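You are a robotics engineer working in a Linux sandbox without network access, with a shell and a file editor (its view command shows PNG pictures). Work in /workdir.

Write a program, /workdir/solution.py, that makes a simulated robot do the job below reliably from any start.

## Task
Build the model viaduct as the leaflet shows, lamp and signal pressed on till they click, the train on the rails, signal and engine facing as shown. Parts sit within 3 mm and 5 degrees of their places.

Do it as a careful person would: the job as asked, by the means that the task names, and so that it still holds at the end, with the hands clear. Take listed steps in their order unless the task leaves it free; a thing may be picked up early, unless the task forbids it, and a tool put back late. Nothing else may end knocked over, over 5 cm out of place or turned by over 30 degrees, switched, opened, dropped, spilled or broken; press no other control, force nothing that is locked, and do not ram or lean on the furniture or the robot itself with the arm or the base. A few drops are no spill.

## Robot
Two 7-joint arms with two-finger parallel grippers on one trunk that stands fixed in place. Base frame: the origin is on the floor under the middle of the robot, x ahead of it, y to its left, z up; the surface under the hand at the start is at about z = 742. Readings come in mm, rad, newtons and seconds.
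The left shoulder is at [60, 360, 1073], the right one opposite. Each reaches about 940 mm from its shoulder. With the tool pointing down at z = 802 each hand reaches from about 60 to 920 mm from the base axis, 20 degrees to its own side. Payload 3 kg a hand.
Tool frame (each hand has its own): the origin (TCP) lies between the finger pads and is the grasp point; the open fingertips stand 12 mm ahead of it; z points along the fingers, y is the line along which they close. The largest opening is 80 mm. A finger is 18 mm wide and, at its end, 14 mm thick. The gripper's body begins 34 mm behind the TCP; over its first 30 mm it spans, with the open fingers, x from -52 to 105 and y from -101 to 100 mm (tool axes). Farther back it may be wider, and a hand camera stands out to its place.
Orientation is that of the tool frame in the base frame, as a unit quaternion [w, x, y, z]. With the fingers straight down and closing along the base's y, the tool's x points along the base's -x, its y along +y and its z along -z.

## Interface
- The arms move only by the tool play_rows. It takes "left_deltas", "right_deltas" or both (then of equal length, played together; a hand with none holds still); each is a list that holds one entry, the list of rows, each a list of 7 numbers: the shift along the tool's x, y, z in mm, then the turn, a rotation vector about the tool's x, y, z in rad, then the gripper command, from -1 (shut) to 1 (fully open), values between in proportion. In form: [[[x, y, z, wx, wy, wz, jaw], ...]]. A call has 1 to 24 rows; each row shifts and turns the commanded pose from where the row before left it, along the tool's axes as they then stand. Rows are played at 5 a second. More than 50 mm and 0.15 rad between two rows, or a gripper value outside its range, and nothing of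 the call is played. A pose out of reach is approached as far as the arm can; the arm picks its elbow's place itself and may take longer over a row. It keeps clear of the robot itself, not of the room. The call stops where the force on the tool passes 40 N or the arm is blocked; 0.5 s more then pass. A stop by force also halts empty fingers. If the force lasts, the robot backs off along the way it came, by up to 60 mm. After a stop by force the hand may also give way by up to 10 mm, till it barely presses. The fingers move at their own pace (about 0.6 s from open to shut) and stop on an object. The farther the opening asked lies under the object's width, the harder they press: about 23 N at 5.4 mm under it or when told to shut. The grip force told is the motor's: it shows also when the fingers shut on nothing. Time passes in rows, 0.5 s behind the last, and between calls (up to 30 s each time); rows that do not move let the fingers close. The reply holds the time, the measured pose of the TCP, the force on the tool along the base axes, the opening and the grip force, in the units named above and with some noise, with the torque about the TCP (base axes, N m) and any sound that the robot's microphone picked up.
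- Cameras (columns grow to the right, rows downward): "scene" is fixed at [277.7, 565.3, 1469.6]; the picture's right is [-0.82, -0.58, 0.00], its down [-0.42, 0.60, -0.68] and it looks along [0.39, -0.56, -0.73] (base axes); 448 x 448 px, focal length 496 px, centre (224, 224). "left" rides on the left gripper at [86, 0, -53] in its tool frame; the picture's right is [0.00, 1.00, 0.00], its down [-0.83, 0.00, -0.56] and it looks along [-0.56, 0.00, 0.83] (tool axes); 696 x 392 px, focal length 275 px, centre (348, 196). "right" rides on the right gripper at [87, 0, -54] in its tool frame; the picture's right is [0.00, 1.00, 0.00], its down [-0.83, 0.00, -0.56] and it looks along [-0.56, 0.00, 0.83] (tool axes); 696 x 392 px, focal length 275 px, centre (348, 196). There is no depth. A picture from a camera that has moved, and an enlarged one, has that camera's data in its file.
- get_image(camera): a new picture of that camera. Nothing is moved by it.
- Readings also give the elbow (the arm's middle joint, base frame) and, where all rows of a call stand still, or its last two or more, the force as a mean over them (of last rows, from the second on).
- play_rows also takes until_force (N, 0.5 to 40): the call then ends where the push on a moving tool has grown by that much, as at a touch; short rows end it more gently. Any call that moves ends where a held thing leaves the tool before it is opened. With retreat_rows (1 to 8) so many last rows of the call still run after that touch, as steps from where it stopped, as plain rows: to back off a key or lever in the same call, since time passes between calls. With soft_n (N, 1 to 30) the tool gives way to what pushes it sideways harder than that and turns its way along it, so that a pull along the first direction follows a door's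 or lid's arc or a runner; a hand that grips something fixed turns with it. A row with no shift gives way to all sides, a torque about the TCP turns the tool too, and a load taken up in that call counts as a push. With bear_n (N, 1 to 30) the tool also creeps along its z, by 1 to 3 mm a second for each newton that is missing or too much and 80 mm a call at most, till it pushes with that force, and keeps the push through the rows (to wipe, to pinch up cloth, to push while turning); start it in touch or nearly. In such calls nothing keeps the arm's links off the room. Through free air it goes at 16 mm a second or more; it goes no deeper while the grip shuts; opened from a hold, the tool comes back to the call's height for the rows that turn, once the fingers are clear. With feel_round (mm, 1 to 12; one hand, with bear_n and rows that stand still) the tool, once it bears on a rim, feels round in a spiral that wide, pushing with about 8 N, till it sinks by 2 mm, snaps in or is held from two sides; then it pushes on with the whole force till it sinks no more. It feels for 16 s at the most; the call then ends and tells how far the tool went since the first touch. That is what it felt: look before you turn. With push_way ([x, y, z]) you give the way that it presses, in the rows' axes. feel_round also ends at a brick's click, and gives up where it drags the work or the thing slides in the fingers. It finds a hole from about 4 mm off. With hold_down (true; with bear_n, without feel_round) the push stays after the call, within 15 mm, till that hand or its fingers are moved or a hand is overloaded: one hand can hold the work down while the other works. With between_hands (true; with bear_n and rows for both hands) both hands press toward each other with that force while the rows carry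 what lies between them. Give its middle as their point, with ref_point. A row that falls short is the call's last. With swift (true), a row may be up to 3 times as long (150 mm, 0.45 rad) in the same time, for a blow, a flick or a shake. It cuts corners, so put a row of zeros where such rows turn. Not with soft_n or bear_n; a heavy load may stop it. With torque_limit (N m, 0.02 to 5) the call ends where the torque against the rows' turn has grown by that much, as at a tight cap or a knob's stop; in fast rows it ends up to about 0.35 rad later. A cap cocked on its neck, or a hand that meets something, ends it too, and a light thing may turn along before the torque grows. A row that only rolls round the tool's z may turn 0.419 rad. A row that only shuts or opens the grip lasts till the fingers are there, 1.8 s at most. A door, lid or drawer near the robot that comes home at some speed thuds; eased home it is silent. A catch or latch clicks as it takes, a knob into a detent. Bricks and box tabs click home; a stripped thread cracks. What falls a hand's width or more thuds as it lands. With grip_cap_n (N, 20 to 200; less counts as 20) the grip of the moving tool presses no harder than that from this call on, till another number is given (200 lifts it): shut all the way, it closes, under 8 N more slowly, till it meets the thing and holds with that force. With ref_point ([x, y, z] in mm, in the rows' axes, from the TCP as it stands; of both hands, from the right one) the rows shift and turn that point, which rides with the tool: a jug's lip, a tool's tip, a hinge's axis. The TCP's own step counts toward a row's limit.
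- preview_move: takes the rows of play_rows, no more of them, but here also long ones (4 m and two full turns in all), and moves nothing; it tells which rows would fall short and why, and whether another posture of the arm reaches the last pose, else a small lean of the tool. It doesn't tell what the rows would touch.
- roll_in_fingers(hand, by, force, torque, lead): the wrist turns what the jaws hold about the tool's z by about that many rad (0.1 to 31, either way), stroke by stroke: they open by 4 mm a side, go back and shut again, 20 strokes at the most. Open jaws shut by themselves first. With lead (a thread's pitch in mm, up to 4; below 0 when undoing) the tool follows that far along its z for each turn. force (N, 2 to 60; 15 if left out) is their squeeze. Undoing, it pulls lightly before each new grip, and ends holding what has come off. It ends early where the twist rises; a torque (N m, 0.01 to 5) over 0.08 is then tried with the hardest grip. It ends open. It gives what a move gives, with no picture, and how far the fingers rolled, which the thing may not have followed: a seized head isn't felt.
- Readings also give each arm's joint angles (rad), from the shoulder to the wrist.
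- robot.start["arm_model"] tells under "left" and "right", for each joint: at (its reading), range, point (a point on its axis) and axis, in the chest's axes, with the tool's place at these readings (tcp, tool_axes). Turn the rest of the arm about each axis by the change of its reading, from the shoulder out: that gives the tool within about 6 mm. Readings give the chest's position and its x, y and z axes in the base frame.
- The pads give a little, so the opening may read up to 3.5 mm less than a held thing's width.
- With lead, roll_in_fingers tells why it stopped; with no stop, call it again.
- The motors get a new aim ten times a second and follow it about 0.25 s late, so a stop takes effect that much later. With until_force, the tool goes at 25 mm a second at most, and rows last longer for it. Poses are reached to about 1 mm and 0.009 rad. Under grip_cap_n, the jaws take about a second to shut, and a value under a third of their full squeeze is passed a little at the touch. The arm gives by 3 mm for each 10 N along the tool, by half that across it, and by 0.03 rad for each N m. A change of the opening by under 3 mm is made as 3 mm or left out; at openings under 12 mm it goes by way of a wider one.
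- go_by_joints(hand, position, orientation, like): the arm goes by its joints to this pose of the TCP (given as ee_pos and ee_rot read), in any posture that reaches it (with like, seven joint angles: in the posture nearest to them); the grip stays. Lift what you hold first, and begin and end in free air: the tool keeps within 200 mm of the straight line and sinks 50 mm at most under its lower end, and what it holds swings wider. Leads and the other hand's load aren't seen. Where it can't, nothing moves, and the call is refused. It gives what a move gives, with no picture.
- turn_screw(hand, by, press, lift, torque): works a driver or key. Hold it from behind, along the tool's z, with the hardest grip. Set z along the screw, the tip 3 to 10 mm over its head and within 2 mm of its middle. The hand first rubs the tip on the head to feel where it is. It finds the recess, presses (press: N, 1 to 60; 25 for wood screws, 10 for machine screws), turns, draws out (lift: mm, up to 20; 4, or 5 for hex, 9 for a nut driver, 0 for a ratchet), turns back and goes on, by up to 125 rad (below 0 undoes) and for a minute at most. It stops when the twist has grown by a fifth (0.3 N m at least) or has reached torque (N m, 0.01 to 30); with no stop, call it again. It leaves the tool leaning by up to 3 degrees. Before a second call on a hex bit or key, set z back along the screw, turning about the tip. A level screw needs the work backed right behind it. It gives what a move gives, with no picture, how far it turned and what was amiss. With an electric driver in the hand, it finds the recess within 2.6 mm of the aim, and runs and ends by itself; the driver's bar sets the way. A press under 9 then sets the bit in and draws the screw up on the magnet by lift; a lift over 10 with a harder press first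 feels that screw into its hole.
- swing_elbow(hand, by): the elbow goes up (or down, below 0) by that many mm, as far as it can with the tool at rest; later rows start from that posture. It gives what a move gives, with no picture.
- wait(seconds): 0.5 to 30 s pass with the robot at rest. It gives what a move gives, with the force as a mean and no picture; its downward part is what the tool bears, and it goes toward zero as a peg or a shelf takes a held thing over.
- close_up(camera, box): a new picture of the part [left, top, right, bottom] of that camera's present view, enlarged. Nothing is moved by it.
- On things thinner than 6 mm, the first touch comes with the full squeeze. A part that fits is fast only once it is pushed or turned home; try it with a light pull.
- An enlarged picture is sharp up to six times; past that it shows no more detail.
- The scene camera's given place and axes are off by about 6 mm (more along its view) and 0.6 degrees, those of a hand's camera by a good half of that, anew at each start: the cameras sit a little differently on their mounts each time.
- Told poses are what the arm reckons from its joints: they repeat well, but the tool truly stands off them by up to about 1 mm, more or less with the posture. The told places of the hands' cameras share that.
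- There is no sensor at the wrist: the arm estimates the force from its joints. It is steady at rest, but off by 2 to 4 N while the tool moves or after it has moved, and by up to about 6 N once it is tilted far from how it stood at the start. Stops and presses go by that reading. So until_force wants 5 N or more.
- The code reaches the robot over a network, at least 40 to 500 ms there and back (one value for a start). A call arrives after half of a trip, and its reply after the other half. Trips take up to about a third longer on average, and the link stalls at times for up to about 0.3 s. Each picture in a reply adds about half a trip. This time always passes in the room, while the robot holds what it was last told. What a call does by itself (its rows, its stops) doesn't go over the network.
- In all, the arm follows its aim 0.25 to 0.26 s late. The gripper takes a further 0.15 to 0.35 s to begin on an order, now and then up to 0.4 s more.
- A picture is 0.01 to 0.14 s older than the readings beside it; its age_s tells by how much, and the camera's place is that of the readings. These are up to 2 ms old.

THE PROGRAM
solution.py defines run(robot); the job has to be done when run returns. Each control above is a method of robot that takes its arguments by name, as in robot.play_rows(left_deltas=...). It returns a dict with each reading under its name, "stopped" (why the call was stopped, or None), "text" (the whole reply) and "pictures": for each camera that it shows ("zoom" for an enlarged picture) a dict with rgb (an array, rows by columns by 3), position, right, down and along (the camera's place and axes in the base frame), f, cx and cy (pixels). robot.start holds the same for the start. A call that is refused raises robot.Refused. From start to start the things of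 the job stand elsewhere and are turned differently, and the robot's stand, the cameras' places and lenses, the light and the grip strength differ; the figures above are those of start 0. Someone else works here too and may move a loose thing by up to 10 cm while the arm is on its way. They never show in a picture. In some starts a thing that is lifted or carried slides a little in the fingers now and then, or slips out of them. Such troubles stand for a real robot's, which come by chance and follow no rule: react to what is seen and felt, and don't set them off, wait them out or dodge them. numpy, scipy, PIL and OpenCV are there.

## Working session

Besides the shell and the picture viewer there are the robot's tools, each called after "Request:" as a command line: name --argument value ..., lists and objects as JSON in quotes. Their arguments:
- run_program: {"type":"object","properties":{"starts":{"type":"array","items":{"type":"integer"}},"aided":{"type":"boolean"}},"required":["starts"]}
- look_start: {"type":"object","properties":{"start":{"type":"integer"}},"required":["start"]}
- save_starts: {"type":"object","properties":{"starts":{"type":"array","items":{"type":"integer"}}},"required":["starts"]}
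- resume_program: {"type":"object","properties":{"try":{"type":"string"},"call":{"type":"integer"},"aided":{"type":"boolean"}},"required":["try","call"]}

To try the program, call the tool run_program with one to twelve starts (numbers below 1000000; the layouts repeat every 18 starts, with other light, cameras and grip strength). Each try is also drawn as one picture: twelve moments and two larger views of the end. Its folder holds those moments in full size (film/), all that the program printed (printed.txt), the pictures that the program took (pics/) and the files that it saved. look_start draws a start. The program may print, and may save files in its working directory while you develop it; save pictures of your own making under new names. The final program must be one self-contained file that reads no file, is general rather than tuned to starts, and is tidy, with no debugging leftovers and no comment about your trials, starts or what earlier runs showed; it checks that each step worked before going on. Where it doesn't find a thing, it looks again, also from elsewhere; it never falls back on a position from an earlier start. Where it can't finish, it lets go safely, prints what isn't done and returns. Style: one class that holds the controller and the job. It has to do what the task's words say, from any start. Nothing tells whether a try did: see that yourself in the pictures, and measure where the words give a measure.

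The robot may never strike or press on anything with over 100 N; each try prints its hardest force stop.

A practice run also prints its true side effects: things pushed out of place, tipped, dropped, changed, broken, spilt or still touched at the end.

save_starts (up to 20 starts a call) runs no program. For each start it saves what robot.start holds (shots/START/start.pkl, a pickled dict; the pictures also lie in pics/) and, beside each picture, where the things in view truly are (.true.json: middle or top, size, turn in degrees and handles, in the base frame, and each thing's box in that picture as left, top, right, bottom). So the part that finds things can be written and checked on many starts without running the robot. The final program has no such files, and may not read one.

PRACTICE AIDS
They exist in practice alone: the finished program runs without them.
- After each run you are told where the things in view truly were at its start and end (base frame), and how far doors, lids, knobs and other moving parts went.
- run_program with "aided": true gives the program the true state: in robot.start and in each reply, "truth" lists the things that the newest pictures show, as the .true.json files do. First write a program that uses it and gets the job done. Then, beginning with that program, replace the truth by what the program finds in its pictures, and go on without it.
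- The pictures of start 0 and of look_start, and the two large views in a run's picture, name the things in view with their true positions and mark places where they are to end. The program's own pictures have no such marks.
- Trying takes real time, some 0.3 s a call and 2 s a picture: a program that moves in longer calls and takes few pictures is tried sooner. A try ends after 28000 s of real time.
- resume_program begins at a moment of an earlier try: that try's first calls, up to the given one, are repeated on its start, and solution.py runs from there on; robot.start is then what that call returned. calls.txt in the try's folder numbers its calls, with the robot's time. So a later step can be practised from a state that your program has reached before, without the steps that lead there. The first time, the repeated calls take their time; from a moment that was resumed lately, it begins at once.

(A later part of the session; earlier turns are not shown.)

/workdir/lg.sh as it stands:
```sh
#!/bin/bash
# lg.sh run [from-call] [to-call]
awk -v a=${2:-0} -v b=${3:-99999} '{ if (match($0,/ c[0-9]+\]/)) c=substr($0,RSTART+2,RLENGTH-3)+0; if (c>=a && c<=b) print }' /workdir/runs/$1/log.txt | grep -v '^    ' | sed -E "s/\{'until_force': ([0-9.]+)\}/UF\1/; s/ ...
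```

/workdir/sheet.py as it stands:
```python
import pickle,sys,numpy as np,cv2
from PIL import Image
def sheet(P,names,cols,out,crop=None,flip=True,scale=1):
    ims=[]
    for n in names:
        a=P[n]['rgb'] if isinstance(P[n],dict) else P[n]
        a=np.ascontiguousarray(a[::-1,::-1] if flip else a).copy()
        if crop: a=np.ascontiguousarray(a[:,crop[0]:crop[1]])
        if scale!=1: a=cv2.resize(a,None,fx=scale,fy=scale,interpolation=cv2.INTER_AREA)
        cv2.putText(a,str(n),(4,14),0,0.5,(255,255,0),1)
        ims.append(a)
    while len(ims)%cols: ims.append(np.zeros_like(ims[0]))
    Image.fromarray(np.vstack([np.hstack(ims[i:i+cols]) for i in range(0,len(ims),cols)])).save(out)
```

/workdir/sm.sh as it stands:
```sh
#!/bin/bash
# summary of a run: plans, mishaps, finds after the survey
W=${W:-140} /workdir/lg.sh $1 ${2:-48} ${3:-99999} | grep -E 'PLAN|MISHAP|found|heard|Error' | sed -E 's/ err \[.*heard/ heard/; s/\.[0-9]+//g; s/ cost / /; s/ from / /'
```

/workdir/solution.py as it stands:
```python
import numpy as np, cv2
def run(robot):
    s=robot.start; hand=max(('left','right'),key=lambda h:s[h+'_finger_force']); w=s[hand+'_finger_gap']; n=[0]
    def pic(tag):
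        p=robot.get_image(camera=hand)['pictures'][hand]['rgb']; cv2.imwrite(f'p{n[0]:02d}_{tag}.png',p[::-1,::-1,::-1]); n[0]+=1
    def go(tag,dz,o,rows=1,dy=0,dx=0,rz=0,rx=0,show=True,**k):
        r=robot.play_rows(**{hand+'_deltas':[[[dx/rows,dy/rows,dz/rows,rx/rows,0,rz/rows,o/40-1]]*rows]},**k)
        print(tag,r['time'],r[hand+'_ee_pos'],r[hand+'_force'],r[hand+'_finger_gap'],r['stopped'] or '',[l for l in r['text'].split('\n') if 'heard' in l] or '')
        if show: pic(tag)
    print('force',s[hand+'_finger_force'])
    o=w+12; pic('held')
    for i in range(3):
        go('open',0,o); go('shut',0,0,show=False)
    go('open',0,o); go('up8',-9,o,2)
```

```bash
cd /workdir && cat > probe_head.py <<'EOF'
import numpy as np, cv2
def run(robot):
    s=robot.start; hand=min(('left','right'),key=lambda h:s[h+'_ee_pos'][2]); w=s[hand+'_finger_gap']; n=[0]
    def pic(tag):
        p=robot.get_image(camera=hand)['pictures'][hand]['rgb']; cv2.imwrite(f'p{n[0]:02d}_{tag}.png',p[::-1,::-1,::-1]); n[0]+=1
    def go(tag,dz,o,rows=1,dy=0,dx=0,rz=0,rx=0,show=True,**k):
        r=robot.play_rows(**{hand+'_deltas':[[[dx/rows,dy/rows,dz/rows,rx/rows,0,rz/rows,o/40-1]]*rows]},**k)
        print(tag,r['time'],r[hand+'_ee_pos'],r[hand+'_force'],r[hand+'_finger_gap'],r[hand+'_finger_force'],r['stopped'] or '',[l for l in r['text'].split('\n') if 'heard' in l] or '')
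        if show: pic(tag)
EOF
cat probe_head.py > solution.py; cat >> solution.py <<'EOF'
    o=24; pic('before')
    for cap in (20,20,25,30,200):
        go(f'shut{cap}',0,0,grip_cap_n=cap,show=False); go('hold',0,0,2,show=False); go(f'open{cap}',0,o)
EOF
cat pp.py
```

```text
import sys,glob,cv2,numpy as np
from sheet import sheet
fs=sorted(glob.glob(f'runs/{sys.argv[1]}/p[0-9]*.png')); a=[int(x) for x in sys.argv[2:6]] or (240,460,20,300)
ims={f.split('/')[-1][1:-4]:cv2.resize((255*(cv2.imread(f)[a[2]:a[3],a[0]:a[1],::-1]/255)**.7).astype(np.uint8),None,fx=1.5,fy=1.5,interpolation=cv2.INTER_CUBIC) for f in fs}
sheet(ims,list(ims),4 if len(ims)>6 else 3,'v/fit.png',flip=False)
```

Request:
resume_program --try "021_start37" --call 101

```text
start 37: the program ran to its end; ended at 319 s after 21 calls; force stops 0; side effects: via end1 is still touched; picture: runs/026_start37/film.png
truly, at the start (base frame, mm): scenic river base middle [620.0, -83.0, 750.0], turned -87.0 degrees; tall brick abutment middle [733.0, 180.0, 789.0], turned -156.0 degrees; brick pier middle [729.0, 275.0, 771.0], turned 61.0 degrees; long brick parapet middle [565.0, -341.0, 751.0], turned -89.0 degrees; tall brick abutment middle [660.0, 207.0, 789.0], turned -148.0 degrees; brick pier middle [624.0, 104.0, 771.0], turned 24.0 degrees; long brick parapet middle [629.0, -335.0, 751.0], turned -85.0 degrees; brick arch middle [473.0, 259.0, 761.0], turned -29.0 degrees; brick arch middle [488.0, 166.0, 762.0], turned 42.0 degrees; brick arch middle [587.0, 210.0, 762.0], turned -86.0 degrees; viaduct deck middle [463.0, -63.0, 752.0], turned -68.0 degrees; railway track middle [514.0, -324.0, 748.0], turned -85.0 degrees; model steam engine middle [710.0, -389.0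, 762.0], turned -140.0 degrees; model coal wagon middle [688.0, -317.0, 756.0], turned -170.0 degrees; model lineside hut middle [734.0, 35.0, 757.0], turned -25.0 degrees; model lamp post middle [781.0, -419.0, 748.0], turned -71.0 degrees
truly, at the end (base frame, mm): scenic river base middle [620.0, -82.0, 750.0], turned -87.0 degrees; tall brick abutment middle [614.0, 24.0, 799.0], turned 93.0 degrees; brick pier middle [729.0, 275.0, 771.0], turned 61.0 degrees; long brick parapet middle [565.0, -341.0, 751.0], turned -89.0 degrees; tall brick abutment middle [655.0, 203.0, 789.0], turned -148.0 degrees; brick pier middle [624.0, 104.0, 771.0], turned 24.0 degrees; long brick parapet middle [629.0, -335.0, 751.0], turned -85.0 degrees; brick arch middle [473.0, 259.0, 761.0], turned -29.0 degrees; brick arch middle [488.0, 166.0, 762.0], turned 42.0 degrees; brick arch middle [587.0, 210.0, 762.0], turned -86.0 degrees; viaduct deck middle [463.0, -63.0, 752.0], turned -68.0 degrees; railway track middle [514.0, -324.0, 748.0], turned -85.0 degrees; model steam engine middle [710.0, -389.0, 762.0], turned -140.0 degrees; model coal wagon middle [688.0, -317.0, 756.0], turned -170.0 degrees; model lineside hut middle [734.0, 35.0, 757.0], turned -25.0 degrees; model lamp post middle [781.0, -419.0, 748.0], turned -71.0 degrees
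shut20 294.9 [653.6, 203.1, 827.0] [-0.4, -0.1, 1.9] 13.2 21.6  
hold 296.1 [653.6, 203.2, 827.0] [-0.4, 0.2, 1.9] 13.2 21.6  
open20 297.6 [653.6, 203.2, 827.0] [-0.3, 0.1, 2.1] 24.0 0.0  
shut20 300.1 [653.4, 203.2, 827.1] [0.5, -0.7, 2.3] 12.8 19.5  
hold 301.4 [653.5, 203.1, 827.1] [0.9, -0.9, 2.4] 12.8 20.0  
open20 302.6 [653.4, 203.1, 826.9] [0.5, -2.2, 3.6] 23.8 0.0  
shut25 304.9 [653.7, 203.3, 827.1] [-0.1, -1.1, 1.8] 12.8 25.3  
hold 306.2 [653.7, 203.3, 827.1] [0.1, -0.7, 1.8] 12.8 25.8  
open25 307.8 [653.7, 203.3, 827.0] [0.4, -1.3, 1.4] 23.8 0.0  
shut30 310.9 [653.1, 203.1, 827.1] [-0.7, -0.7, 2.4] 12.8 26.6  
hold 312.1 [653.1, 203.1, 827.1] [-0.6, -0.5, 2.1] 12.8 26.3  
open30 313.6 [653.1, 203.1, 827.0] [-0.6, -0.7, 2.0] 23.8 0.0  
shut200 315.5 [653.1, 203.0, 827.1] [-0.9, -0.6, 2.3] 13.0 43.9  
hold 316.7 [653.1, 203.1, 827.1] [-0.4, -0.8, 2.4] 13.0 43.9  
open200 318.0 [653.1, 202.9, 827.0] [-0.4, -1.0, 1.9] 24.0 0.0
```

```bash
cd /workdir && python pp.py 026_start37
```

```text
(no output)
```

View /workdir/v/fit.png

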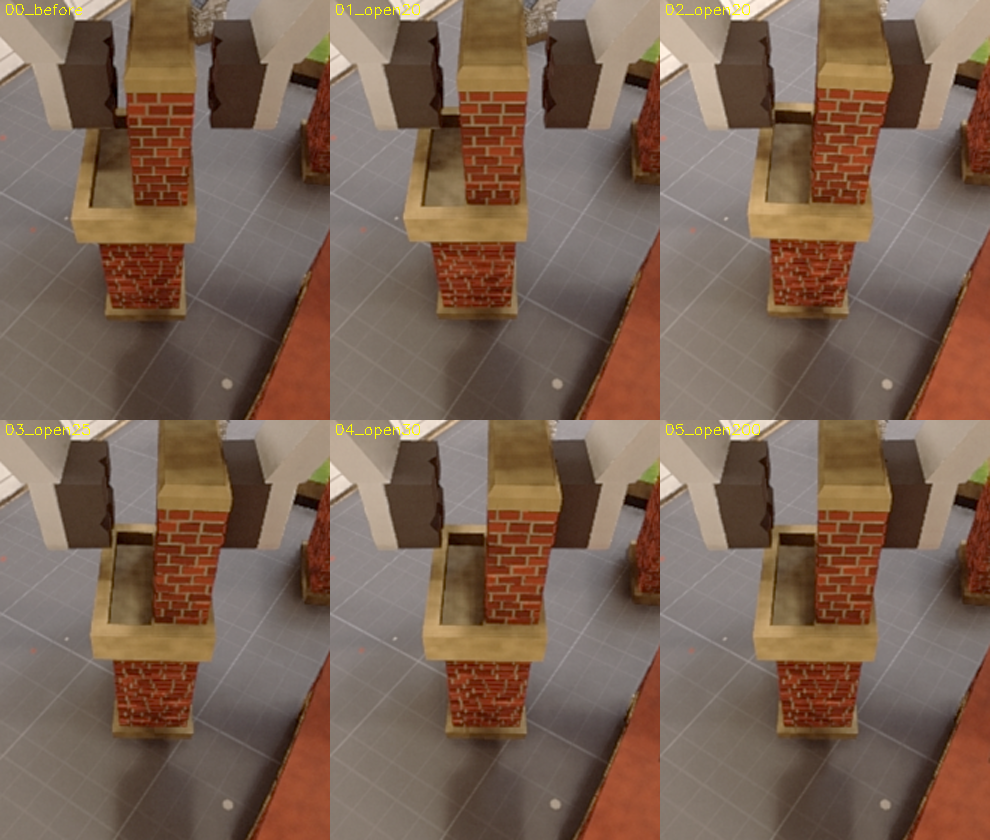

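```bash
cd /workdir && cat >> probe_head.py <<'EOF'
    rng=np.random.default_rng(1)
    def off():
        p=robot.get_image(camera=hand)['pictures'][hand]['rgb'][::-1,::-1].astype(int)
        cv2.imwrite(f'p{n[0]:02d}_x.png',p[...,::-1].astype(np.uint8)); n[0]+=1
        b=p[105:125,290:410]; m=(b[...,0]>1.6*b[...,1])&(b[...,0]>50); xs=np.nonzero(m)[1]+290
        return round(float(np.percentile(xs,[3,97]).mean()),1) if len(xs) else None
    def cycles(k,o,jz=0.5,jx=1.0,jr=0.006):
        rows=[]; at=np.zeros(6)
        for i in range(k):
            to=rng.uniform(-1,1,6)*[jx,0.2,jz,jr/2,jr,jr] if i<k-1 else np.zeros(6)
            rows+=[[0]*6+[-1],[0]*6+[o/40-1],[*(to-at).tolist(),o/40-1]]; at=to
        r=robot.play_rows(**{hand+'_deltas':[rows]}); return r
EOF
cat probe_head.py > solution.py; cat >> solution.py <<'EOF'
    o=22; z=0; x0=off(); print('x0',x0)
    for dz in (-8,-5,7,3,-2.5,0):
        go('to',dz-z,o,2,show=False); z=dz
        for rep in range(3):
            r=cycles(8,o); x=off(); print('dz',dz,rep,x,r['time'],r['stopped'])
            if x is None or abs(x-x0)>9: return
EOF
```

```text
(no output)
```

Request:
resume_program --try "021_start37" --call 101

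```text
start 37: the program ran to its end; ended at 420 s after 25 calls; force stops 0; side effects: none; picture: runs/027_start37/film.png
truly, at the start (base frame, mm): scenic river base middle [620.0, -83.0, 750.0], turned -87.0 degrees; tall brick abutment middle [733.0, 180.0, 789.0], turned -156.0 degrees; brick pier middle [729.0, 275.0, 771.0], turned 61.0 degrees; long brick parapet middle [565.0, -341.0, 751.0], turned -89.0 degrees; tall brick abutment middle [660.0, 207.0, 789.0], turned -148.0 degrees; brick pier middle [624.0, 104.0, 771.0], turned 24.0 degrees; long brick parapet middle [629.0, -335.0, 751.0], turned -85.0 degrees; brick arch middle [473.0, 259.0, 761.0], turned -29.0 degrees; brick arch middle [488.0, 166.0, 762.0], turned 42.0 degrees; brick arch middle [587.0, 210.0, 762.0], turned -86.0 degrees; viaduct deck middle [463.0, -63.0, 752.0], turned -68.0 degrees; railway track middle [514.0, -324.0, 748.0], turned -85.0 degrees; model steam engine middle [710.0, -389.0, 762.0], turned -140.0 degrees; model coal wagon middle [688.0, -317.0, 756.0], turned -170.0 degrees; model lineside hut middle [734.0, 35.0, 757.0], turned -25.0 degrees; model lamp post middle [781.0, -419.0, 748.0], turned -71.0 degrees
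truly, at the end (base frame, mm): scenic river base middle [620.0, -82.0, 750.0], turned -87.0 degrees; tall brick abutment middle [614.0, 24.0, 799.0], turned 93.0 degrees; brick pier middle [729.0, 275.0, 771.0], turned 61.0 degrees; long brick parapet middle [565.0, -341.0, 751.0], turned -89.0 degrees; tall brick abutment middle [659.0, 205.0, 789.0], turned -147.0 degrees; brick pier middle [624.0, 104.0, 771.0], turned 24.0 degrees; long brick parapet middle [629.0, -335.0, 751.0], turned -85.0 degrees; brick arch middle [473.0, 259.0, 761.0], turned -29.0 degrees; brick arch middle [488.0, 166.0, 762.0], turned 42.0 degrees; brick arch middle [587.0, 210.0, 762.0], turned -86.0 degrees; viaduct deck middle [463.0, -63.0, 752.0], turned -68.0 degrees; railway track middle [514.0, -324.0, 748.0], turned -85.0 degrees; model steam engine middle [710.0, -389.0, 762.0], turned -140.0 degrees; model coal wagon middle [688.0, -317.0, 756.0], turned -170.0 degrees; model lineside hut middle [734.0, 35.0, 757.0], turned -25.0 degrees; model lamp post middle [781.0, -419.0, 748.0], turned -71.0 degrees
x0 344.0
to 294.5 [653.9, 203.2, 834.7] [-2.4, 0.2, 1.3] 22.0 0.0  
dz -8 0 348.0 306.1 None
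dz -8 1 352.0 317.9 None
dz -8 2 350.5 330.3 None
to 332.0 [653.8, 203.1, 831.5] [-0.3, -0.1, 3.8] 21.6 0.0  
dz -5 0 350.5 342.5 None
dz -5 1 345.5 355.9 None
dz -5 2 347.0 368.4 None
to 370.2 [653.9, 202.6, 819.7] [-0.9, -0.2, 2.8] 21.6 0.1  
dz 7 0 335.5 381.6 None
dz 7 1 336.8 393.5 None
dz 7 2 340.0 405.9 None
to 407.6 [654.2, 203.1, 824.1] [-0.7, 0.2, 2.4] 22.0 0.1  
dz 3 0 333.5 419.8 None
```

```bash
cd /workdir && python pp.py 027_start37 250 450 20 200
```

```text
(no output)
```

View /workdir/v/fit.png

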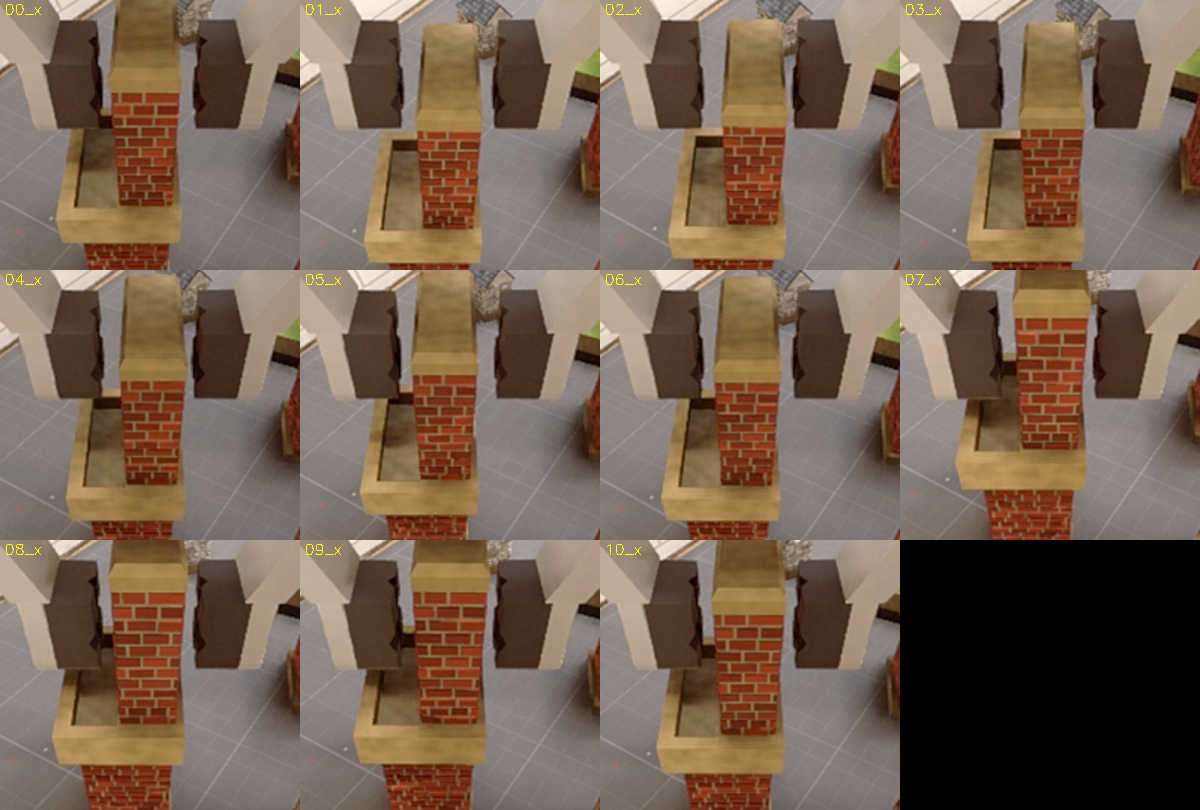

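```bash
cd /workdir && cat probe_head.py > solution.py; cat >> solution.py <<'EOF'
    o=26; z=0; x0=off(); print('x0',x0)
    for dz in (-3,2,-1.5,1,0,0):
        go('to',dz-z,o,2,show=False); z=dz; out=[]
        for rep in range(3):
            r=cycles(8,o); x=off(); out.append(x)
            if x is None or abs(x-x0)>14: print('STUCK',dz,out); return
        print(dz,out)
EOF
```

```text
(no output)
```

Request:
resume_program --try "021_start37" --call 101

```text
start 37: the program ran to its end; ended at 424 s after 25 calls; force stops 0; side effects: via end1 is still touched; picture: runs/028_start37/film.png
truly, at the start (base frame, mm): scenic river base middle [620.0, -83.0, 750.0], turned -87.0 degrees; tall brick abutment middle [733.0, 180.0, 789.0], turned -156.0 degrees; brick pier middle [729.0, 275.0, 771.0], turned 61.0 degrees; long brick parapet middle [565.0, -341.0, 751.0], turned -89.0 degrees; tall brick abutment middle [660.0, 207.0, 789.0], turned -148.0 degrees; brick pier middle [624.0, 104.0, 771.0], turned 24.0 degrees; long brick parapet middle [629.0, -335.0, 751.0], turned -85.0 degrees; brick arch middle [473.0, 259.0, 761.0], turned -29.0 degrees; brick arch middle [488.0, 166.0, 762.0], turned 42.0 degrees; brick arch middle [587.0, 210.0, 762.0], turned -86.0 degrees; viaduct deck middle [463.0, -63.0, 752.0], turned -68.0 degrees; railway track middle [514.0, -324.0, 748.0], turned -85.0 degrees; model steam engine middle [710.0, -389.0, 762.0], turned -140.0 degrees; model coal wagon middle [688.0, -317.0, 756.0], turned -170.0 degrees; model lineside hut middle [734.0, 35.0, 757.0], turned -25.0 degrees; model lamp post middle [781.0, -419.0, 748.0], turned -71.0 degrees
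truly, at the end (base frame, mm): scenic river base middle [620.0, -82.0, 750.0], turned -87.0 degrees; tall brick abutment middle [614.0, 24.0, 799.0], turned 93.0 degrees; brick pier middle [729.0, 275.0, 771.0], turned 61.0 degrees; long brick parapet middle [565.0, -341.0, 751.0], turned -89.0 degrees; tall brick abutment middle [654.0, 206.0, 790.0], turned -147.0 degrees; brick pier middle [624.0, 104.0, 771.0], turned 24.0 degrees; long brick parapet middle [629.0, -335.0, 751.0], turned -85.0 degrees; brick arch middle [473.0, 259.0, 761.0], turned -29.0 degrees; brick arch middle [488.0, 166.0, 762.0], turned 42.0 degrees; brick arch middle [587.0, 210.0, 762.0], turned -86.0 degrees; viaduct deck middle [463.0, -63.0, 752.0], turned -68.0 degrees; railway track middle [514.0, -324.0, 748.0], turned -85.0 degrees; model steam engine middle [710.0, -389.0, 762.0], turned -140.0 degrees; model coal wagon middle [688.0, -317.0, 756.0], turned -170.0 degrees; model lineside hut middle [734.0, 35.0, 757.0], turned -25.0 degrees; model lamp post middle [781.0, -419.0, 748.0], turned -71.0 degrees
x0 344.0
to 294.5 [654.0, 203.2, 829.6] [-1.6, 0.3, 1.3] 26.0 0.0  
-3 [345.6, 348.5, 349.0]
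to 332.2 [653.9, 203.5, 824.9] [-0.9, 1.2, 4.6] 25.6 0.1  
2 [335.0, 336.0, 336.0]
to 371.3 [653.6, 202.6, 828.6] [-1.2, -0.1, 1.3] 26.0 0.0  
-1.5 [348.0, 348.8, 347.0]
to 409.9 [653.9, 202.2, 826.6] [-0.6, 0.1, 2.1] 26.0 0.0  
STUCK 1 [362.0]
```

```bash
cd /workdir && ./sm.sh 021_start40 | cut -c1-150 | head -70
```

```text
[c49] found deck 0 <520,82,742 yaw-90 tilt0>
[c49] found arch 0 <509,301,742 yaw105 tilt0>
[c49] found arch 0 <508,408,742 yaw92 tilt0>
[c49] found arch 0 <600,364,742 yaw100 tilt0>
[c49] found parapet 0 <646,-170,742 yaw93 tilt0>
[c49] found pier 0 <687,368,742 yaw136 tilt0>
[c49] found abutment 0 <608,457,742 yaw85 tilt0>
[c49] found signal 0 <688,-137,750 yaw18 tilt95>
[c49] found hut 0 <685,286,742 yaw-160 tilt0>
[c49] found lamp 0 <748,48,749 yaw173 tilt90>
[c49] found abutment 0 <771,369,741 yaw-139 tilt0>
[c49] found pier 0 <743,237,742 yaw173 tilt0>
[c49] found engine 0 <589,-295,742 yaw-3 tilt0>
[c49] found wagon 0 <687,-262,743 yaw83 tilt0>
[c49] found parapet 0 <529,-180,742 yaw82 tilt0>
[c79] PLAN deck left 9 w 58 lean 15 15 <520,82,742 yaw-90 tilt0> to <379,90,740 yaw90 tilt0>
[c84] MISHAP the deck is not where it was
[c92] found deck 0 <535,43,742 yaw-91 tilt0>
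[c123] MISHAP the track is nowhere to be seen
[c132] PLAN lamp left 26 w 15 lean 0 0 <747,47,748 yaw-123 tilt90> to <394,22,747 yaw176 tilt90>
[c146] PLAN abutment left 0 w 13 lean 1 0 <608,458,742 yaw85 tilt0> to slot
[c164] PLAN abutment left 0 w 13 lean 0 0 <771,369,741 yaw-140 tilt0> to slot
[c180] PLAN pier left 0 w 44 lean 0 0 <742,237,741 yaw174 tilt0> to slot
[c198] PLAN pier left 0 w 44 lean 0 0 <686,368,741 yaw136 tilt0> to slot
[c215] PLAN hut left 2 w 30 lean 15 15 <686,286,741 yaw-159 tilt0> to slot
[c234] PLAN arch left 0 w 36 lean 0 0 <600,364,741 yaw101 tilt0> to slot
[c253] PLAN arch left 0 w 36 lean 0 0 <508,301,742 yaw105 tilt0> to slot
[c270] PLAN arch left 0 w 36 lean 0 0 <507,409,742 yaw92 tilt0> to slot
[c288] PLAN lamp left 17 w 4 lean 30 60 <393,21,747 yaw-149 tilt90> to <404,0,740 yaw60 tilt0>
[c294] MISHAP the fingers met something on their way to the lamp
[c303] found track 0 <498,55,753 yaw90 tilt179>
[c303] PLAN lamp left 19 w 4 lean 31 63 <392,19,748 yaw120 tilt93> to <379,0,740 yaw120 tilt0>
[c319] PLAN lamp left 11 w 4 lean 15 15 <379,-0,740 yaw120 tilt0> to <379,-0,740 yaw-150 tilt0>
[c332] PLAN parapet right 15 w 8 lean 1 0 <529,-180,741 yaw82 tilt0> to <429,300,740 yaw0 tilt0>
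[c349] PLAN deck left 21 w 58 lean 50 50 <535,43,742 yaw-91 tilt0> to slot
[c373] PLAN track right 11 w 24 lean 0 180 <498,55,753 yaw90 tilt179> to <454,-150,740 yaw0 tilt0>
[c379] MISHAP the track is not where it was
[c417] MISHAP the track is nowhere to be seen
[c457] MISHAP the track is nowhere to be seen
[c497] found track 0 <807,154,740 yaw90 tilt2>
[c497] MISHAP there is no way to take the track to its place
[c505] MISHAP there is no way to take the track to its place
[c513] MISHAP there is no way to take the track to its place
[c521] MISHAP there is no way to take the track to its place
[c529] MISHAP there is no way to take the track to its place
```

```bash
cd /workdir && cat src/35_find.py
```

```text
# ---------------------------------------------------------------- finding things in pictures

# Brightness, red over green and green over blue (logarithms, against the grey mat), then the leeway of each.
PAINTS = {
    'baize': (-0.1, -0.4, 0.14, 0.45, 0.15, 0.1),
    'ballast': (0.05, 0.08, 0.09, 0.55, 0.12, 0.11), 'black': (-0.6, 0.08, 0.04, 0.5, 0.12, 0.12),
    'brass': (0.05, 0.17, 0.8, 0.45, 0.12, 0.3), 'brick': (-0.35, 0.6, 0.27, 0.45, 0.24, 0.15),
    'cream': (0.45, 0.06, 0.19, 0.45, 0.07, 0.08), 'dark green': (-0.45, -0.24, 0.16, 0.38, 0.13, 0.11),
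    'door': (-0.55, -0.12, -0.04, 0.4, 0.16, 0.1), 'earth': (-0.3, 0.2, 0.27, 0.45, 0.12, 0.2),
    'glass': (0.42, 0.06, 0.42, 0.45, 0.11, 0.2), 'grass': (-0.04, -0.12, 0.75, 0.4, 0.1, 0.22),
    'green': (-0.35, -0.5, 0.5, 0.45, 0.18, 0.18), 'load': (-0.3, 0.2, 0.6, 0.9, 0.12, 0.7),
    'mat': (-0.03, 0.0, 0.0, 0.35, 0.06, 0.05), 'paper': (0.55, 0.02, 0.04, 0.5, 0.08, 0.09),
    'red': (-0.25, 0.72, 0.25, 0.4, 0.25, 0.22), 'scarlet': (-0.1, 0.95, 0.12, 0.45, 0.35, 0.15),
    'slate': (-0.25, -0.01, -0.04, 0.4, 0.08, 0.06), 'steel': (0.5, 0.0, 0.03, 0.45, 0.08, 0.08),
    'stone': (0.35, 0.13, 0.33, 0.45, 0.09, 0.15), 'wall': (0.1, 0.09, 0.14, 0.5, 0.1, 0.12),
    'water': (-0.05, -0.4, -0.07, 0.45, 0.15, 0.1), 'white': (0.55, 0.04, 0.11, 0.36, 0.08, 0.09),
    'wood': (0.45, 0.15, 0.28, 0.35, 0.07, 0.1), 'yellow': (-0.05, 0.27, 1.05, 0.5, 0.12, 0.3),
}
MAT_COLOUR = np.array([4.73, 0.10, 0.04], np.float32)
SHADOW_TINT = np.array([1, -0.12, -0.1], np.float32)
CELL = 2.0
MAT_SIZE = np.array([330, 760])
LEAFLET_WIDTH = 420
# The marks that tell which way round a nearly symmetric part lies: their paint, and points on them.
MARKS = {'base': ('cream', [(-70 + x, -44 + y, 10) for x in (-8, 0, 8) for y in (-4, 4)]),
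         'deck': ('brass', [(x, 21.5, z) for x in (-103, 103) for z in (18, 20, 21.5)])}


def tones(image):
    return np.stack([image.mean(-1), image[..., 0] - image[..., 1], image[..., 1] - image[..., 2]], -1)


def likeness(colours, paint, shade=0.0, shadow=0.0):
    """How well colours suit a paint, 0 to 1, on a face that should be 'shade' and may be 'shadow' darker than a top."""
    spec = np.array(PAINTS[paint], np.float32)
    miss = colours - spec[:3]
    miss[..., 0] += shade
    miss -= miss[..., :1].clip(-np.reshape(shadow, (-1, 1)), 0) * SHADOW_TINT
    return 1 / (1 + ((miss / spec[3:]) ** 2).sum(-1) ** 2 / 4)


def told_camera(picture):
    axes = np.column_stack([picture['right'], picture['down'], picture['along']])
    return pose(picture['position'], Rotation.from_matrix(axes).as_matrix())


def make_view(picture, camera, tool, gap):
    """A hand's picture made ready for use: logarithmic, balanced on the grey mat, the fingers masked."""
    image = np.log(picture['rgb'].astype(np.float32) + 25)
    colours = tones(cv2.GaussianBlur(image, (0, 0), 1.0)) - MAT_COLOUR
    sparse = colours[::4, ::4].reshape(-1, 3)
    grey = sparse[(np.abs(sparse) < (0.4, 0.08, 0.07)).all(1)]
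    if len(grey) > 0.1 * len(sparse):
        colours -= np.median(grey, axis=0)
    view = SimpleNamespace(image=image, colours=colours, camera=camera, tool=tool, f=picture['f'],
                           centre=np.array([picture['cx'], picture['cy']]) - 0.5,
                           blockers=[(fingers(round(gap), 1.0), tool)], mask=np.ones(image.shape[:2], np.float32))
    return masked(view, view.blockers)


def masked(view, bodies):
    """The view without the pixels that the (shape, pose) pairs cover."""
    mask = view.mask.copy()
    for form, frame in bodies:
        for s in form.solids:
            outline = cv2.convexHull(project(view, apply(frame, s.points))[0].clip(-2e4, 2e4).astype(np.int32))
            cv2.fillConvexPoly(mask, outline, 0)
    return SimpleNamespace(**{**vars(view), 'mask': mask})


def plan_layer(views, area, z):
    """The pictures laid on the level plane at height z over area (x0, y0, x1, y1), in cells, rows along x.

    Gives the mean colour, the mean direction of edges (as cosine and sine of twice their normal's angle)
    and the number of pictures that show each cell.
    """
    rows, columns = int((area[2] - area[0]) / CELL), int((area[3] - area[1]) / CELL)
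    colours, edges = np.zeros((rows, columns, 3), np.float32), np.zeros((rows, columns, 2), np.float32)
    count = np.zeros((rows, columns, 1), np.float32)
    fine = CELL / 2
    for view in views:
        origin = np.array([area[0] - fine / 2, area[1] - fine / 2, z]) - view.camera[:3, 3]
        lens = np.array([[view.f, 0, view.centre[0]], [0, view.f, view.centre[1]], [0, 0, 1]])
        warp = lens @ view.camera[:3, :3].T @ np.column_stack([fine * Y, fine * X, origin])
        flat, seen = (cv2.warpPerspective(image, warp, (2 * columns, 2 * rows), flags=cv2.INTER_LINEAR | cv2.WARP_INVERSE_MAP)
                      for image in (view.colours, view.mask))
        seen = cv2.erode((seen > 0.99).astype(np.uint8), np.ones((5, 5), np.uint8))
        left, top, width, height = cv2.boundingRect(seen[::2, ::2].copy())
        if width == 0:
            continue
        cells, crop = np.s_[top:top + height, left:left + width], np.s_[2 * top:2 * (top + height), 2 * left:2 * (left + width)]
        flat = cv2.GaussianBlur(flat[crop], (0, 0), 0.7)
        dx, dy = (cv2.Sobel(flat, cv2.CV_32F, a, b, scale=0.25) for a, b in ((0, 1), (1, 0)))
        xx, xy, yy = (np.einsum('ijk,ijk->ij', a, b) for a, b in ((dx, dx), (dx, dy), (dy, dy)))
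        direction = np.dstack([xx - yy, 2 * xy]) / (xx + yy + 0.14 ** 2)[..., None]
        weight = seen[crop][::2, ::2, None]
        colours[cells] += weight * flat[::2, ::2]
        edges[cells] += weight * cv2.GaussianBlur(direction, (0, 0), 1.1)[::2, ::2]
        count[cells] += weight
    return colours / np.maximum(count, 1), edges / np.maximum(count, 1), count[..., 0]


def look_from_above(kind, rest):
    """A few surface points with their paint, and edge points with their direction, that show from above."""
    back = inverse(rest)
    eye = apply(back, 5000 * Z)
    up = back[:3, 2]
    faces, edges = kind.faces, kind.edges
    spots = np.flatnonzero((faces.normals @ up > 0.5) & (faces.points @ up + rest[2, 3] < 100))
    for slant in (X, -X, Y, -Y):
        spots = spots[~hidden(kind.planes, faces.points[spots], apply(back, 5000 * Z + 1200 * slant))]
    tops = (edges.normals @ up > 0.2).sum(1)
    flat = np.abs(unit(edges.half) @ up) < 0.9
    lines = np.flatnonzero(flat & ((tops == 1) | (tops == 2) & (edges.crisp == 1)) & (edges.points @ up + rest[2, 3] < 100))
    lines = lines[~hidden(kind.planes, edges.points[lines], eye)]
    random = np.random.default_rng(0)
    spots = random.permutation(spots)[:40]
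    length = np.linalg.norm(edges.half[lines], axis=1)
    lines = random.choice(lines, min(len(lines), 70), replace=False, p=length / length.sum())
    along = edges.half[lines] @ rest[:3, :3].T
    return (apply(rest, faces.points[spots]), faces.paints[spots],
            apply(rest, edges.points[lines]), np.arctan2(along[:, 1], along[:, 0]) + np.pi / 2)


def likely_poses(layer, area, kind, rest, level, taken, count):
    """The best matches (score, pose), seen from above, of a kind lying in one way on a top at height 'level'."""
    spots, paints, lines, normals = look_from_above(kind, rest)
    reach = np.linalg.norm(np.vstack([spots, lines])[:, :2], axis=1).max()
    pad = int(reach / CELL) + 2
    maps = {}

    def padded(z, paint):
        key = (4 * round((level + z) / 4), paint)
        if key not in maps:
            colours, edges, seen = layer(key[0])
            image = edges if paint is None else np.where(seen > 0, likeness(colours, paint), 0.5)[..., None]
            maps[key] = np.pad(image.transpose(2, 0, 1), ((0, 0), (pad, pad), (pad, pad))).astype(np.float32)
        return maps[key]

    rows, columns = layer(4 * round(level / 4))[2].shape
    best, best_yaw = np.zeros((rows, columns), np.float32), np.zeros((rows, columns))
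    for yaw in np.linspace(0, 360, 4 * int(np.clip(0.55 * reach, 9, 90)), endpoint=False):
        rotation = turn(Z, yaw)[:2, :2] / CELL
        colour, edge = np.zeros_like(best), np.zeros_like(best)
        for (i, j), z, paint in zip(np.rint(spots[:, :2] @ rotation.T).astype(int) + pad, spots[:, 2], paints):
            colour += padded(z, paint)[0, i:i + rows, j:j + columns]
        for (i, j), z, angle in zip(np.rint(lines[:, :2] @ rotation.T).astype(int) + pad, lines[:, 2], 2 * (normals + np.radians(yaw))):
            cosine, sine = padded(z, None)[:, i:i + rows, j:j + columns]
            edge += cv2.addWeighted(cosine, np.cos(angle), sine, np.sin(angle), 0)
        score = edge * colour ** 2
        best_yaw[score > best] = yaw
        np.maximum(best, score, out=best)
    peaks = np.argwhere((best == ndimage.maximum_filter(best, 9)) & (best > 0))
    peaks = peaks[np.argsort(-best[tuple(peaks.T)])][:10 * count]
    matches = ((best[i, j] / len(lines) / len(spots) ** 2, pose((area[0] + CELL * i, area[1] + CELL * j, level), turn(Z, best_yaw[i, j])) @ rest)
               for i, j in peaks)
    return list(islice((match for match in matches if not overlaps(kind, match[1], taken)), count))


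def overlaps(kind, frame, bodies, depth=2.5):
    """Whether the shape reaches into any of the (shape, pose) pairs."""
    points = apply(frame, kind.faces.points[::max(1, len(kind.faces.points) // 150)])
    middle = apply(frame, kind.centre)
    for form, place in bodies:
        if np.linalg.norm(apply(place, form.centre) - middle) < form.radius + kind.radius:
            local = apply(inverse(place), points)
            if (clearance(form.planes, local).min(1) < 0).mean() > 0.1 or clearance(form.planes, local).min() < -depth:
                return True
    return False


def colour_match(views, form, frame, others):
    """How well the visible surface has its paints, 0 to 1, and how much of it the pictures show."""
    pick = slice(None, None, max(1, len(form.faces.points) // 900))
    points, paints = apply(frame, form.faces.points[pick]), form.faces.paints[pick]
    normals = form.faces.normals[pick] @ frame[:3, :3].T
    suits, showing = {}, 0.0
    for view in views:
        pixels = project(view, points)[0]
        seen = (unit(view.camera[:3, 3] - points) * normals).sum(1) > 0.25
        seen[seen] = ~hidden(form.planes, form.faces.points[pick][seen], apply(inverse(frame), view.camera[:3, 3]))
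        possible = seen.sum()
        seen &= in_picture(view, pixels, 2)
        seen[seen] = unblocked(view, points[seen], others)
        showing = max(showing, seen.sum() / max(possible, 1))
        for paint in set(paints[seen]):
            chosen = seen & (paints == paint)
            shade = 0.3 * (1 - normals[chosen, 2].clip(0))
            shadow = (1 - np.linalg.norm(points[chosen] - view.tool[:3, 3], axis=1) / 200).clip(0)
            suits.setdefault(paint, []).extend(likeness(lookup(view.colours, pixels[chosen]), paint, shade, shadow))
    if not suits:
        return 0.0, 0.0
    means = [np.log(np.mean(values) + 0.03) for values in suits.values()]
    return np.exp(np.average(means, weights=[len(values) ** 0.5 for values in suits.values()])), showing


def level_moves(form, reach):
    return np.array([[reach, 0, 0, 0, 0, 0], [0, reach, 0, 0, 0, 0], [0, 0, 0, 0, 0, min(reach / form.radius, 0.2)]])


def settle(views, kind, frame, others, reach=4.0, loose=1.0):
    """Fits a thing that rests on a top to the pictures; gives its pose and how sure that is, 0 to 1.

    'loose' scales how far its height and lean may give. In being sure, each picture is allowed a small error of its own.
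    """
    start = slide_to_edges(views, kind, frame, others, level_moves(kind, reach), reach)
    lean = loose * (1.5 if kind.radius < 70 else 0.6)
    stiffness = stiffness_of((4, 4, 0.7 * loose), (lean, lean, 5))
    frame, support, _ = snap_to_edges(views, kind, start, others, stiffness, spreads=(1.5, 0.8, 0.4))
    if len(views) < 2:
        return frame, sureness_of(support, *colour_match(views, kind, frame, others))
    verdicts = []
    for view in views:
        own, support, _ = snap_to_edges([view], kind, frame, others, stiffness_of((1, 1, 0.5), (0.5, 0.5, 1)), spreads=(0.8, 0.4))
        verdicts.append((support, *colour_match([view], kind, own, others)))
    supports, colours, showing = np.array(verdicts).T
    return frame, np.average(sureness_of(supports, colours, showing.max()), weights=showing ** 2 + 1e-6)


def settle_lengthwise(views, kind, frame, others, loose=1.0):
    """As settle, but a long part, whose ends tell little, is tried at several places along its length."""
    frame, sureness = settle(views, kind, frame, others, loose=loose)
    shifts = (-24, -16, -8, 8, 16, 24) if kind.radius > 70 and sureness > 0.15 else ()
    tries = [settle(views, kind, frame @ pose(shift * X), others, loose=loose) for shift in shifts]
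    best = max(tries, key=lambda item: item[1], default=(frame, sureness))
    return best if best[1] > sureness + 0.1 else (frame, sureness)


def best_views(views, point, count=3):
    """The pictures that show a point largest and nearest to their middle."""
    def worth(view):
        pixel, depth = project(view, point)
        edge = min(*pixel, *(np.array(view.image.shape[1::-1]) - pixel))
        return min(edge * depth / view.f, 40) * view.f / depth
    return sorted((view for view in views if worth(view) > 0), key=worth, reverse=True)[:count]


def right_way_round(views, kind, frame):
    """Of a nearly symmetric part's two headings, the one in which its marks show."""
    if kind.name not in MARKS:
        return frame
    paint, marks = MARKS[kind.name]

    def marked(heading):
        total = 0.0
        for view in views:
            pixels = project(view, apply(heading, marks))[0]
            total += likeness(lookup(view.colours, pixels), paint) @ in_picture(view, pixels)
        return total
    return max((frame, frame @ pose(rotation=turn(Z, 180))), key=marked)


def find_mat(layer, area):
    """The grey mat's near, right, far and left edge."""
    colours, _, seen = layer(TABLE_Z)
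    grey = np.where(seen > 0, likeness(colours, 'mat') - likeness(colours, 'wood') - likeness(colours, 'baize') - 0.1, 0)
    cover = cv2.matchTemplate(grey.astype(np.float32), np.ones((MAT_SIZE / CELL).astype(int), np.float32), cv2.TM_CCORR)
    corner = area[:2] + CELL * (np.array(np.unravel_index(cover.argmax(), cover.shape)) - 0.5)
    return np.r_[corner, corner + MAT_SIZE]


def find_leaflets(layer, area, mat):
    """Points all over the leaflets, which stand behind the mats and lean back: the viaduct's and the neighbour's."""
    colours, _, seen = layer(TABLE_Z)
    (top, first), (bottom, last) = ((np.array([[mat[2] + 8, mat[1]], [mat[2] + 20, mat[3]]]) - area[:2]) / CELL).astype(int).clip(0)
    strip = np.s_[top:bottom, first:last]
    covered = np.where(seen[strip] > 0, 1 - likeness(colours[strip], 'wood') + likeness(colours[strip], 'paper'), 1).mean(0)
    right = area[1] + CELL * (first + np.convolve(covered, np.ones(int(LEAFLET_WIDTH / CELL)), 'valid').argmax())
    ys = np.r_[np.arange(right - 12, right + LEAFLET_WIDTH + 16, 8), np.arange(mat[1] - 420, mat[1] - 32, 8)]
    return np.array([(mat[2] + 4 + 0.57 * height, y, TABLE_Z + height) for y in ys for height in range(0, 275, 10)])


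def find_strangers(views, known, mat):
    """Points over whatever stands on the neighbour's green mat, to the right of the grey one."""
    area = (mat[0] + 8, mat[1] - 200, mat[2] - 8, mat[1] - 30)
    colours, _, seen = plan_layer([masked(view, known) for view in views], area, TABLE_Z)
    strange = ndimage.binary_opening((likeness(colours, 'baize') < 0.15) & (seen > 0), iterations=4)
    spots = area[:2] + 3 * CELL * np.argwhere(ndimage.binary_dilation(strange)[::3, ::3])
    return np.array([(x, y, TABLE_Z + height) for x, y in spots for height in (10, 25, 38)]).reshape(-1, 3)


def search(views, layer, area, kind, rests, known, level=TABLE_Z, count=4):
    """Fair matches of a kind within the area and clear of the known things, as (sureness, kind, pose)."""
    guesses = []
    for rest in rests:
        for score, frame in likely_poses(layer, area, kind, rest, level, known, (18 if kind.radius < 40 else 8) * count):
            near = best_views(views, apply(frame, kind.centre))
            for guess in (frame, twisted(frame, np.r_[0, 0, 0, 0, 0, np.pi], apply(frame, kind.centre))):
                if guess is frame or all(angle_between(guess, frame @ twin) > 20 for twin in kind.symmetry):
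                    colour, showing = colour_match(near, kind, guess, known)
                    guesses.append((colour * min(1.0, 0.4 + showing) * score ** 0.5, guess, near))
    found = []
    for _, guess, near in sorted(guesses, key=lambda item: -item[0])[:2 * count]:
        frame, sureness = settle(near, kind, guess, known)
        if not overlaps(kind, frame, known):
            found.append((sureness, kind, right_way_round(best_views(views, frame[:3, 3], 8), kind, frame)))
    return found


def sight_base(view, kind, frame, reaches):
    """The base's pose as one picture shows it and the weight (root of the information) of that; None if unclear."""
    if in_picture(view, project(view, apply(frame, kind.edges.points))[0], 10).mean() < 0.4:
        return None
    for reach in reaches:
        frame = slide_to_edges([view], kind, frame, [], np.hstack([view.camera[:3, :3].T * reach, np.zeros((3, 3))]), reach)
        frame = slide_to_edges([view], kind, frame, [], level_moves(kind, reach / 2), reach / 2)
    frame, support, information = snap_to_edges([view], kind, frame, [], stiffness_of((5, 5, 5), (1, 1, 1)), spreads=(2, 1, 0.5, 0.25))
    spread = np.linalg.inv(information + stiffness_of((5, 5, 5), (1, 1, 1))) + np.linalg.inv(stiffness_of((0.3, 0.3, 0.3), (0.06, 0.06, 0.06)))
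    return (frame, np.linalg.cholesky(np.linalg.inv(spread)).T) if support > 0.5 else None


def calibrate(views, kind, frame, reaches):
    """How a camera truly sits on its mount, from pictures of the base: the correction, the base's pose, the misfit."""
    sightings = [(view.camera, *sighting) for view in views if (sighting := sight_base(view, kind, frame, reaches))]
    if len(sightings) < 3:
        return pose(), frame, np.inf

    def unpacked(unknowns):
        return twisted(pose(), unknowns[:6], np.zeros(3)), pose((*unknowns[6:8], TABLE_Z), turn(Z, unknowns[8]))

    def misfit(unknowns):
        mount, base = unpacked(unknowns)
        misses = [unknowns[:6] / (5, 5, 5, 0.01, 0.01, 0.01)]
        for camera, seen, weight in sightings:
            seen = camera @ mount @ inverse(camera) @ seen
            misses.append(weight @ np.r_[apply(seen, kind.centre) - apply(base, kind.centre), rotation_between(base, seen)])
        return np.concatenate(misses)

    guess = np.r_[np.zeros(6), frame[:2, 3], np.degrees(np.arctan2(frame[1, 0], frame[0, 0]))]
    result = least_squares(misfit, guess, loss='soft_l1', x_scale='jac')
    return *unpacked(result.x), np.sqrt(np.mean(result.fun ** 2))
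```

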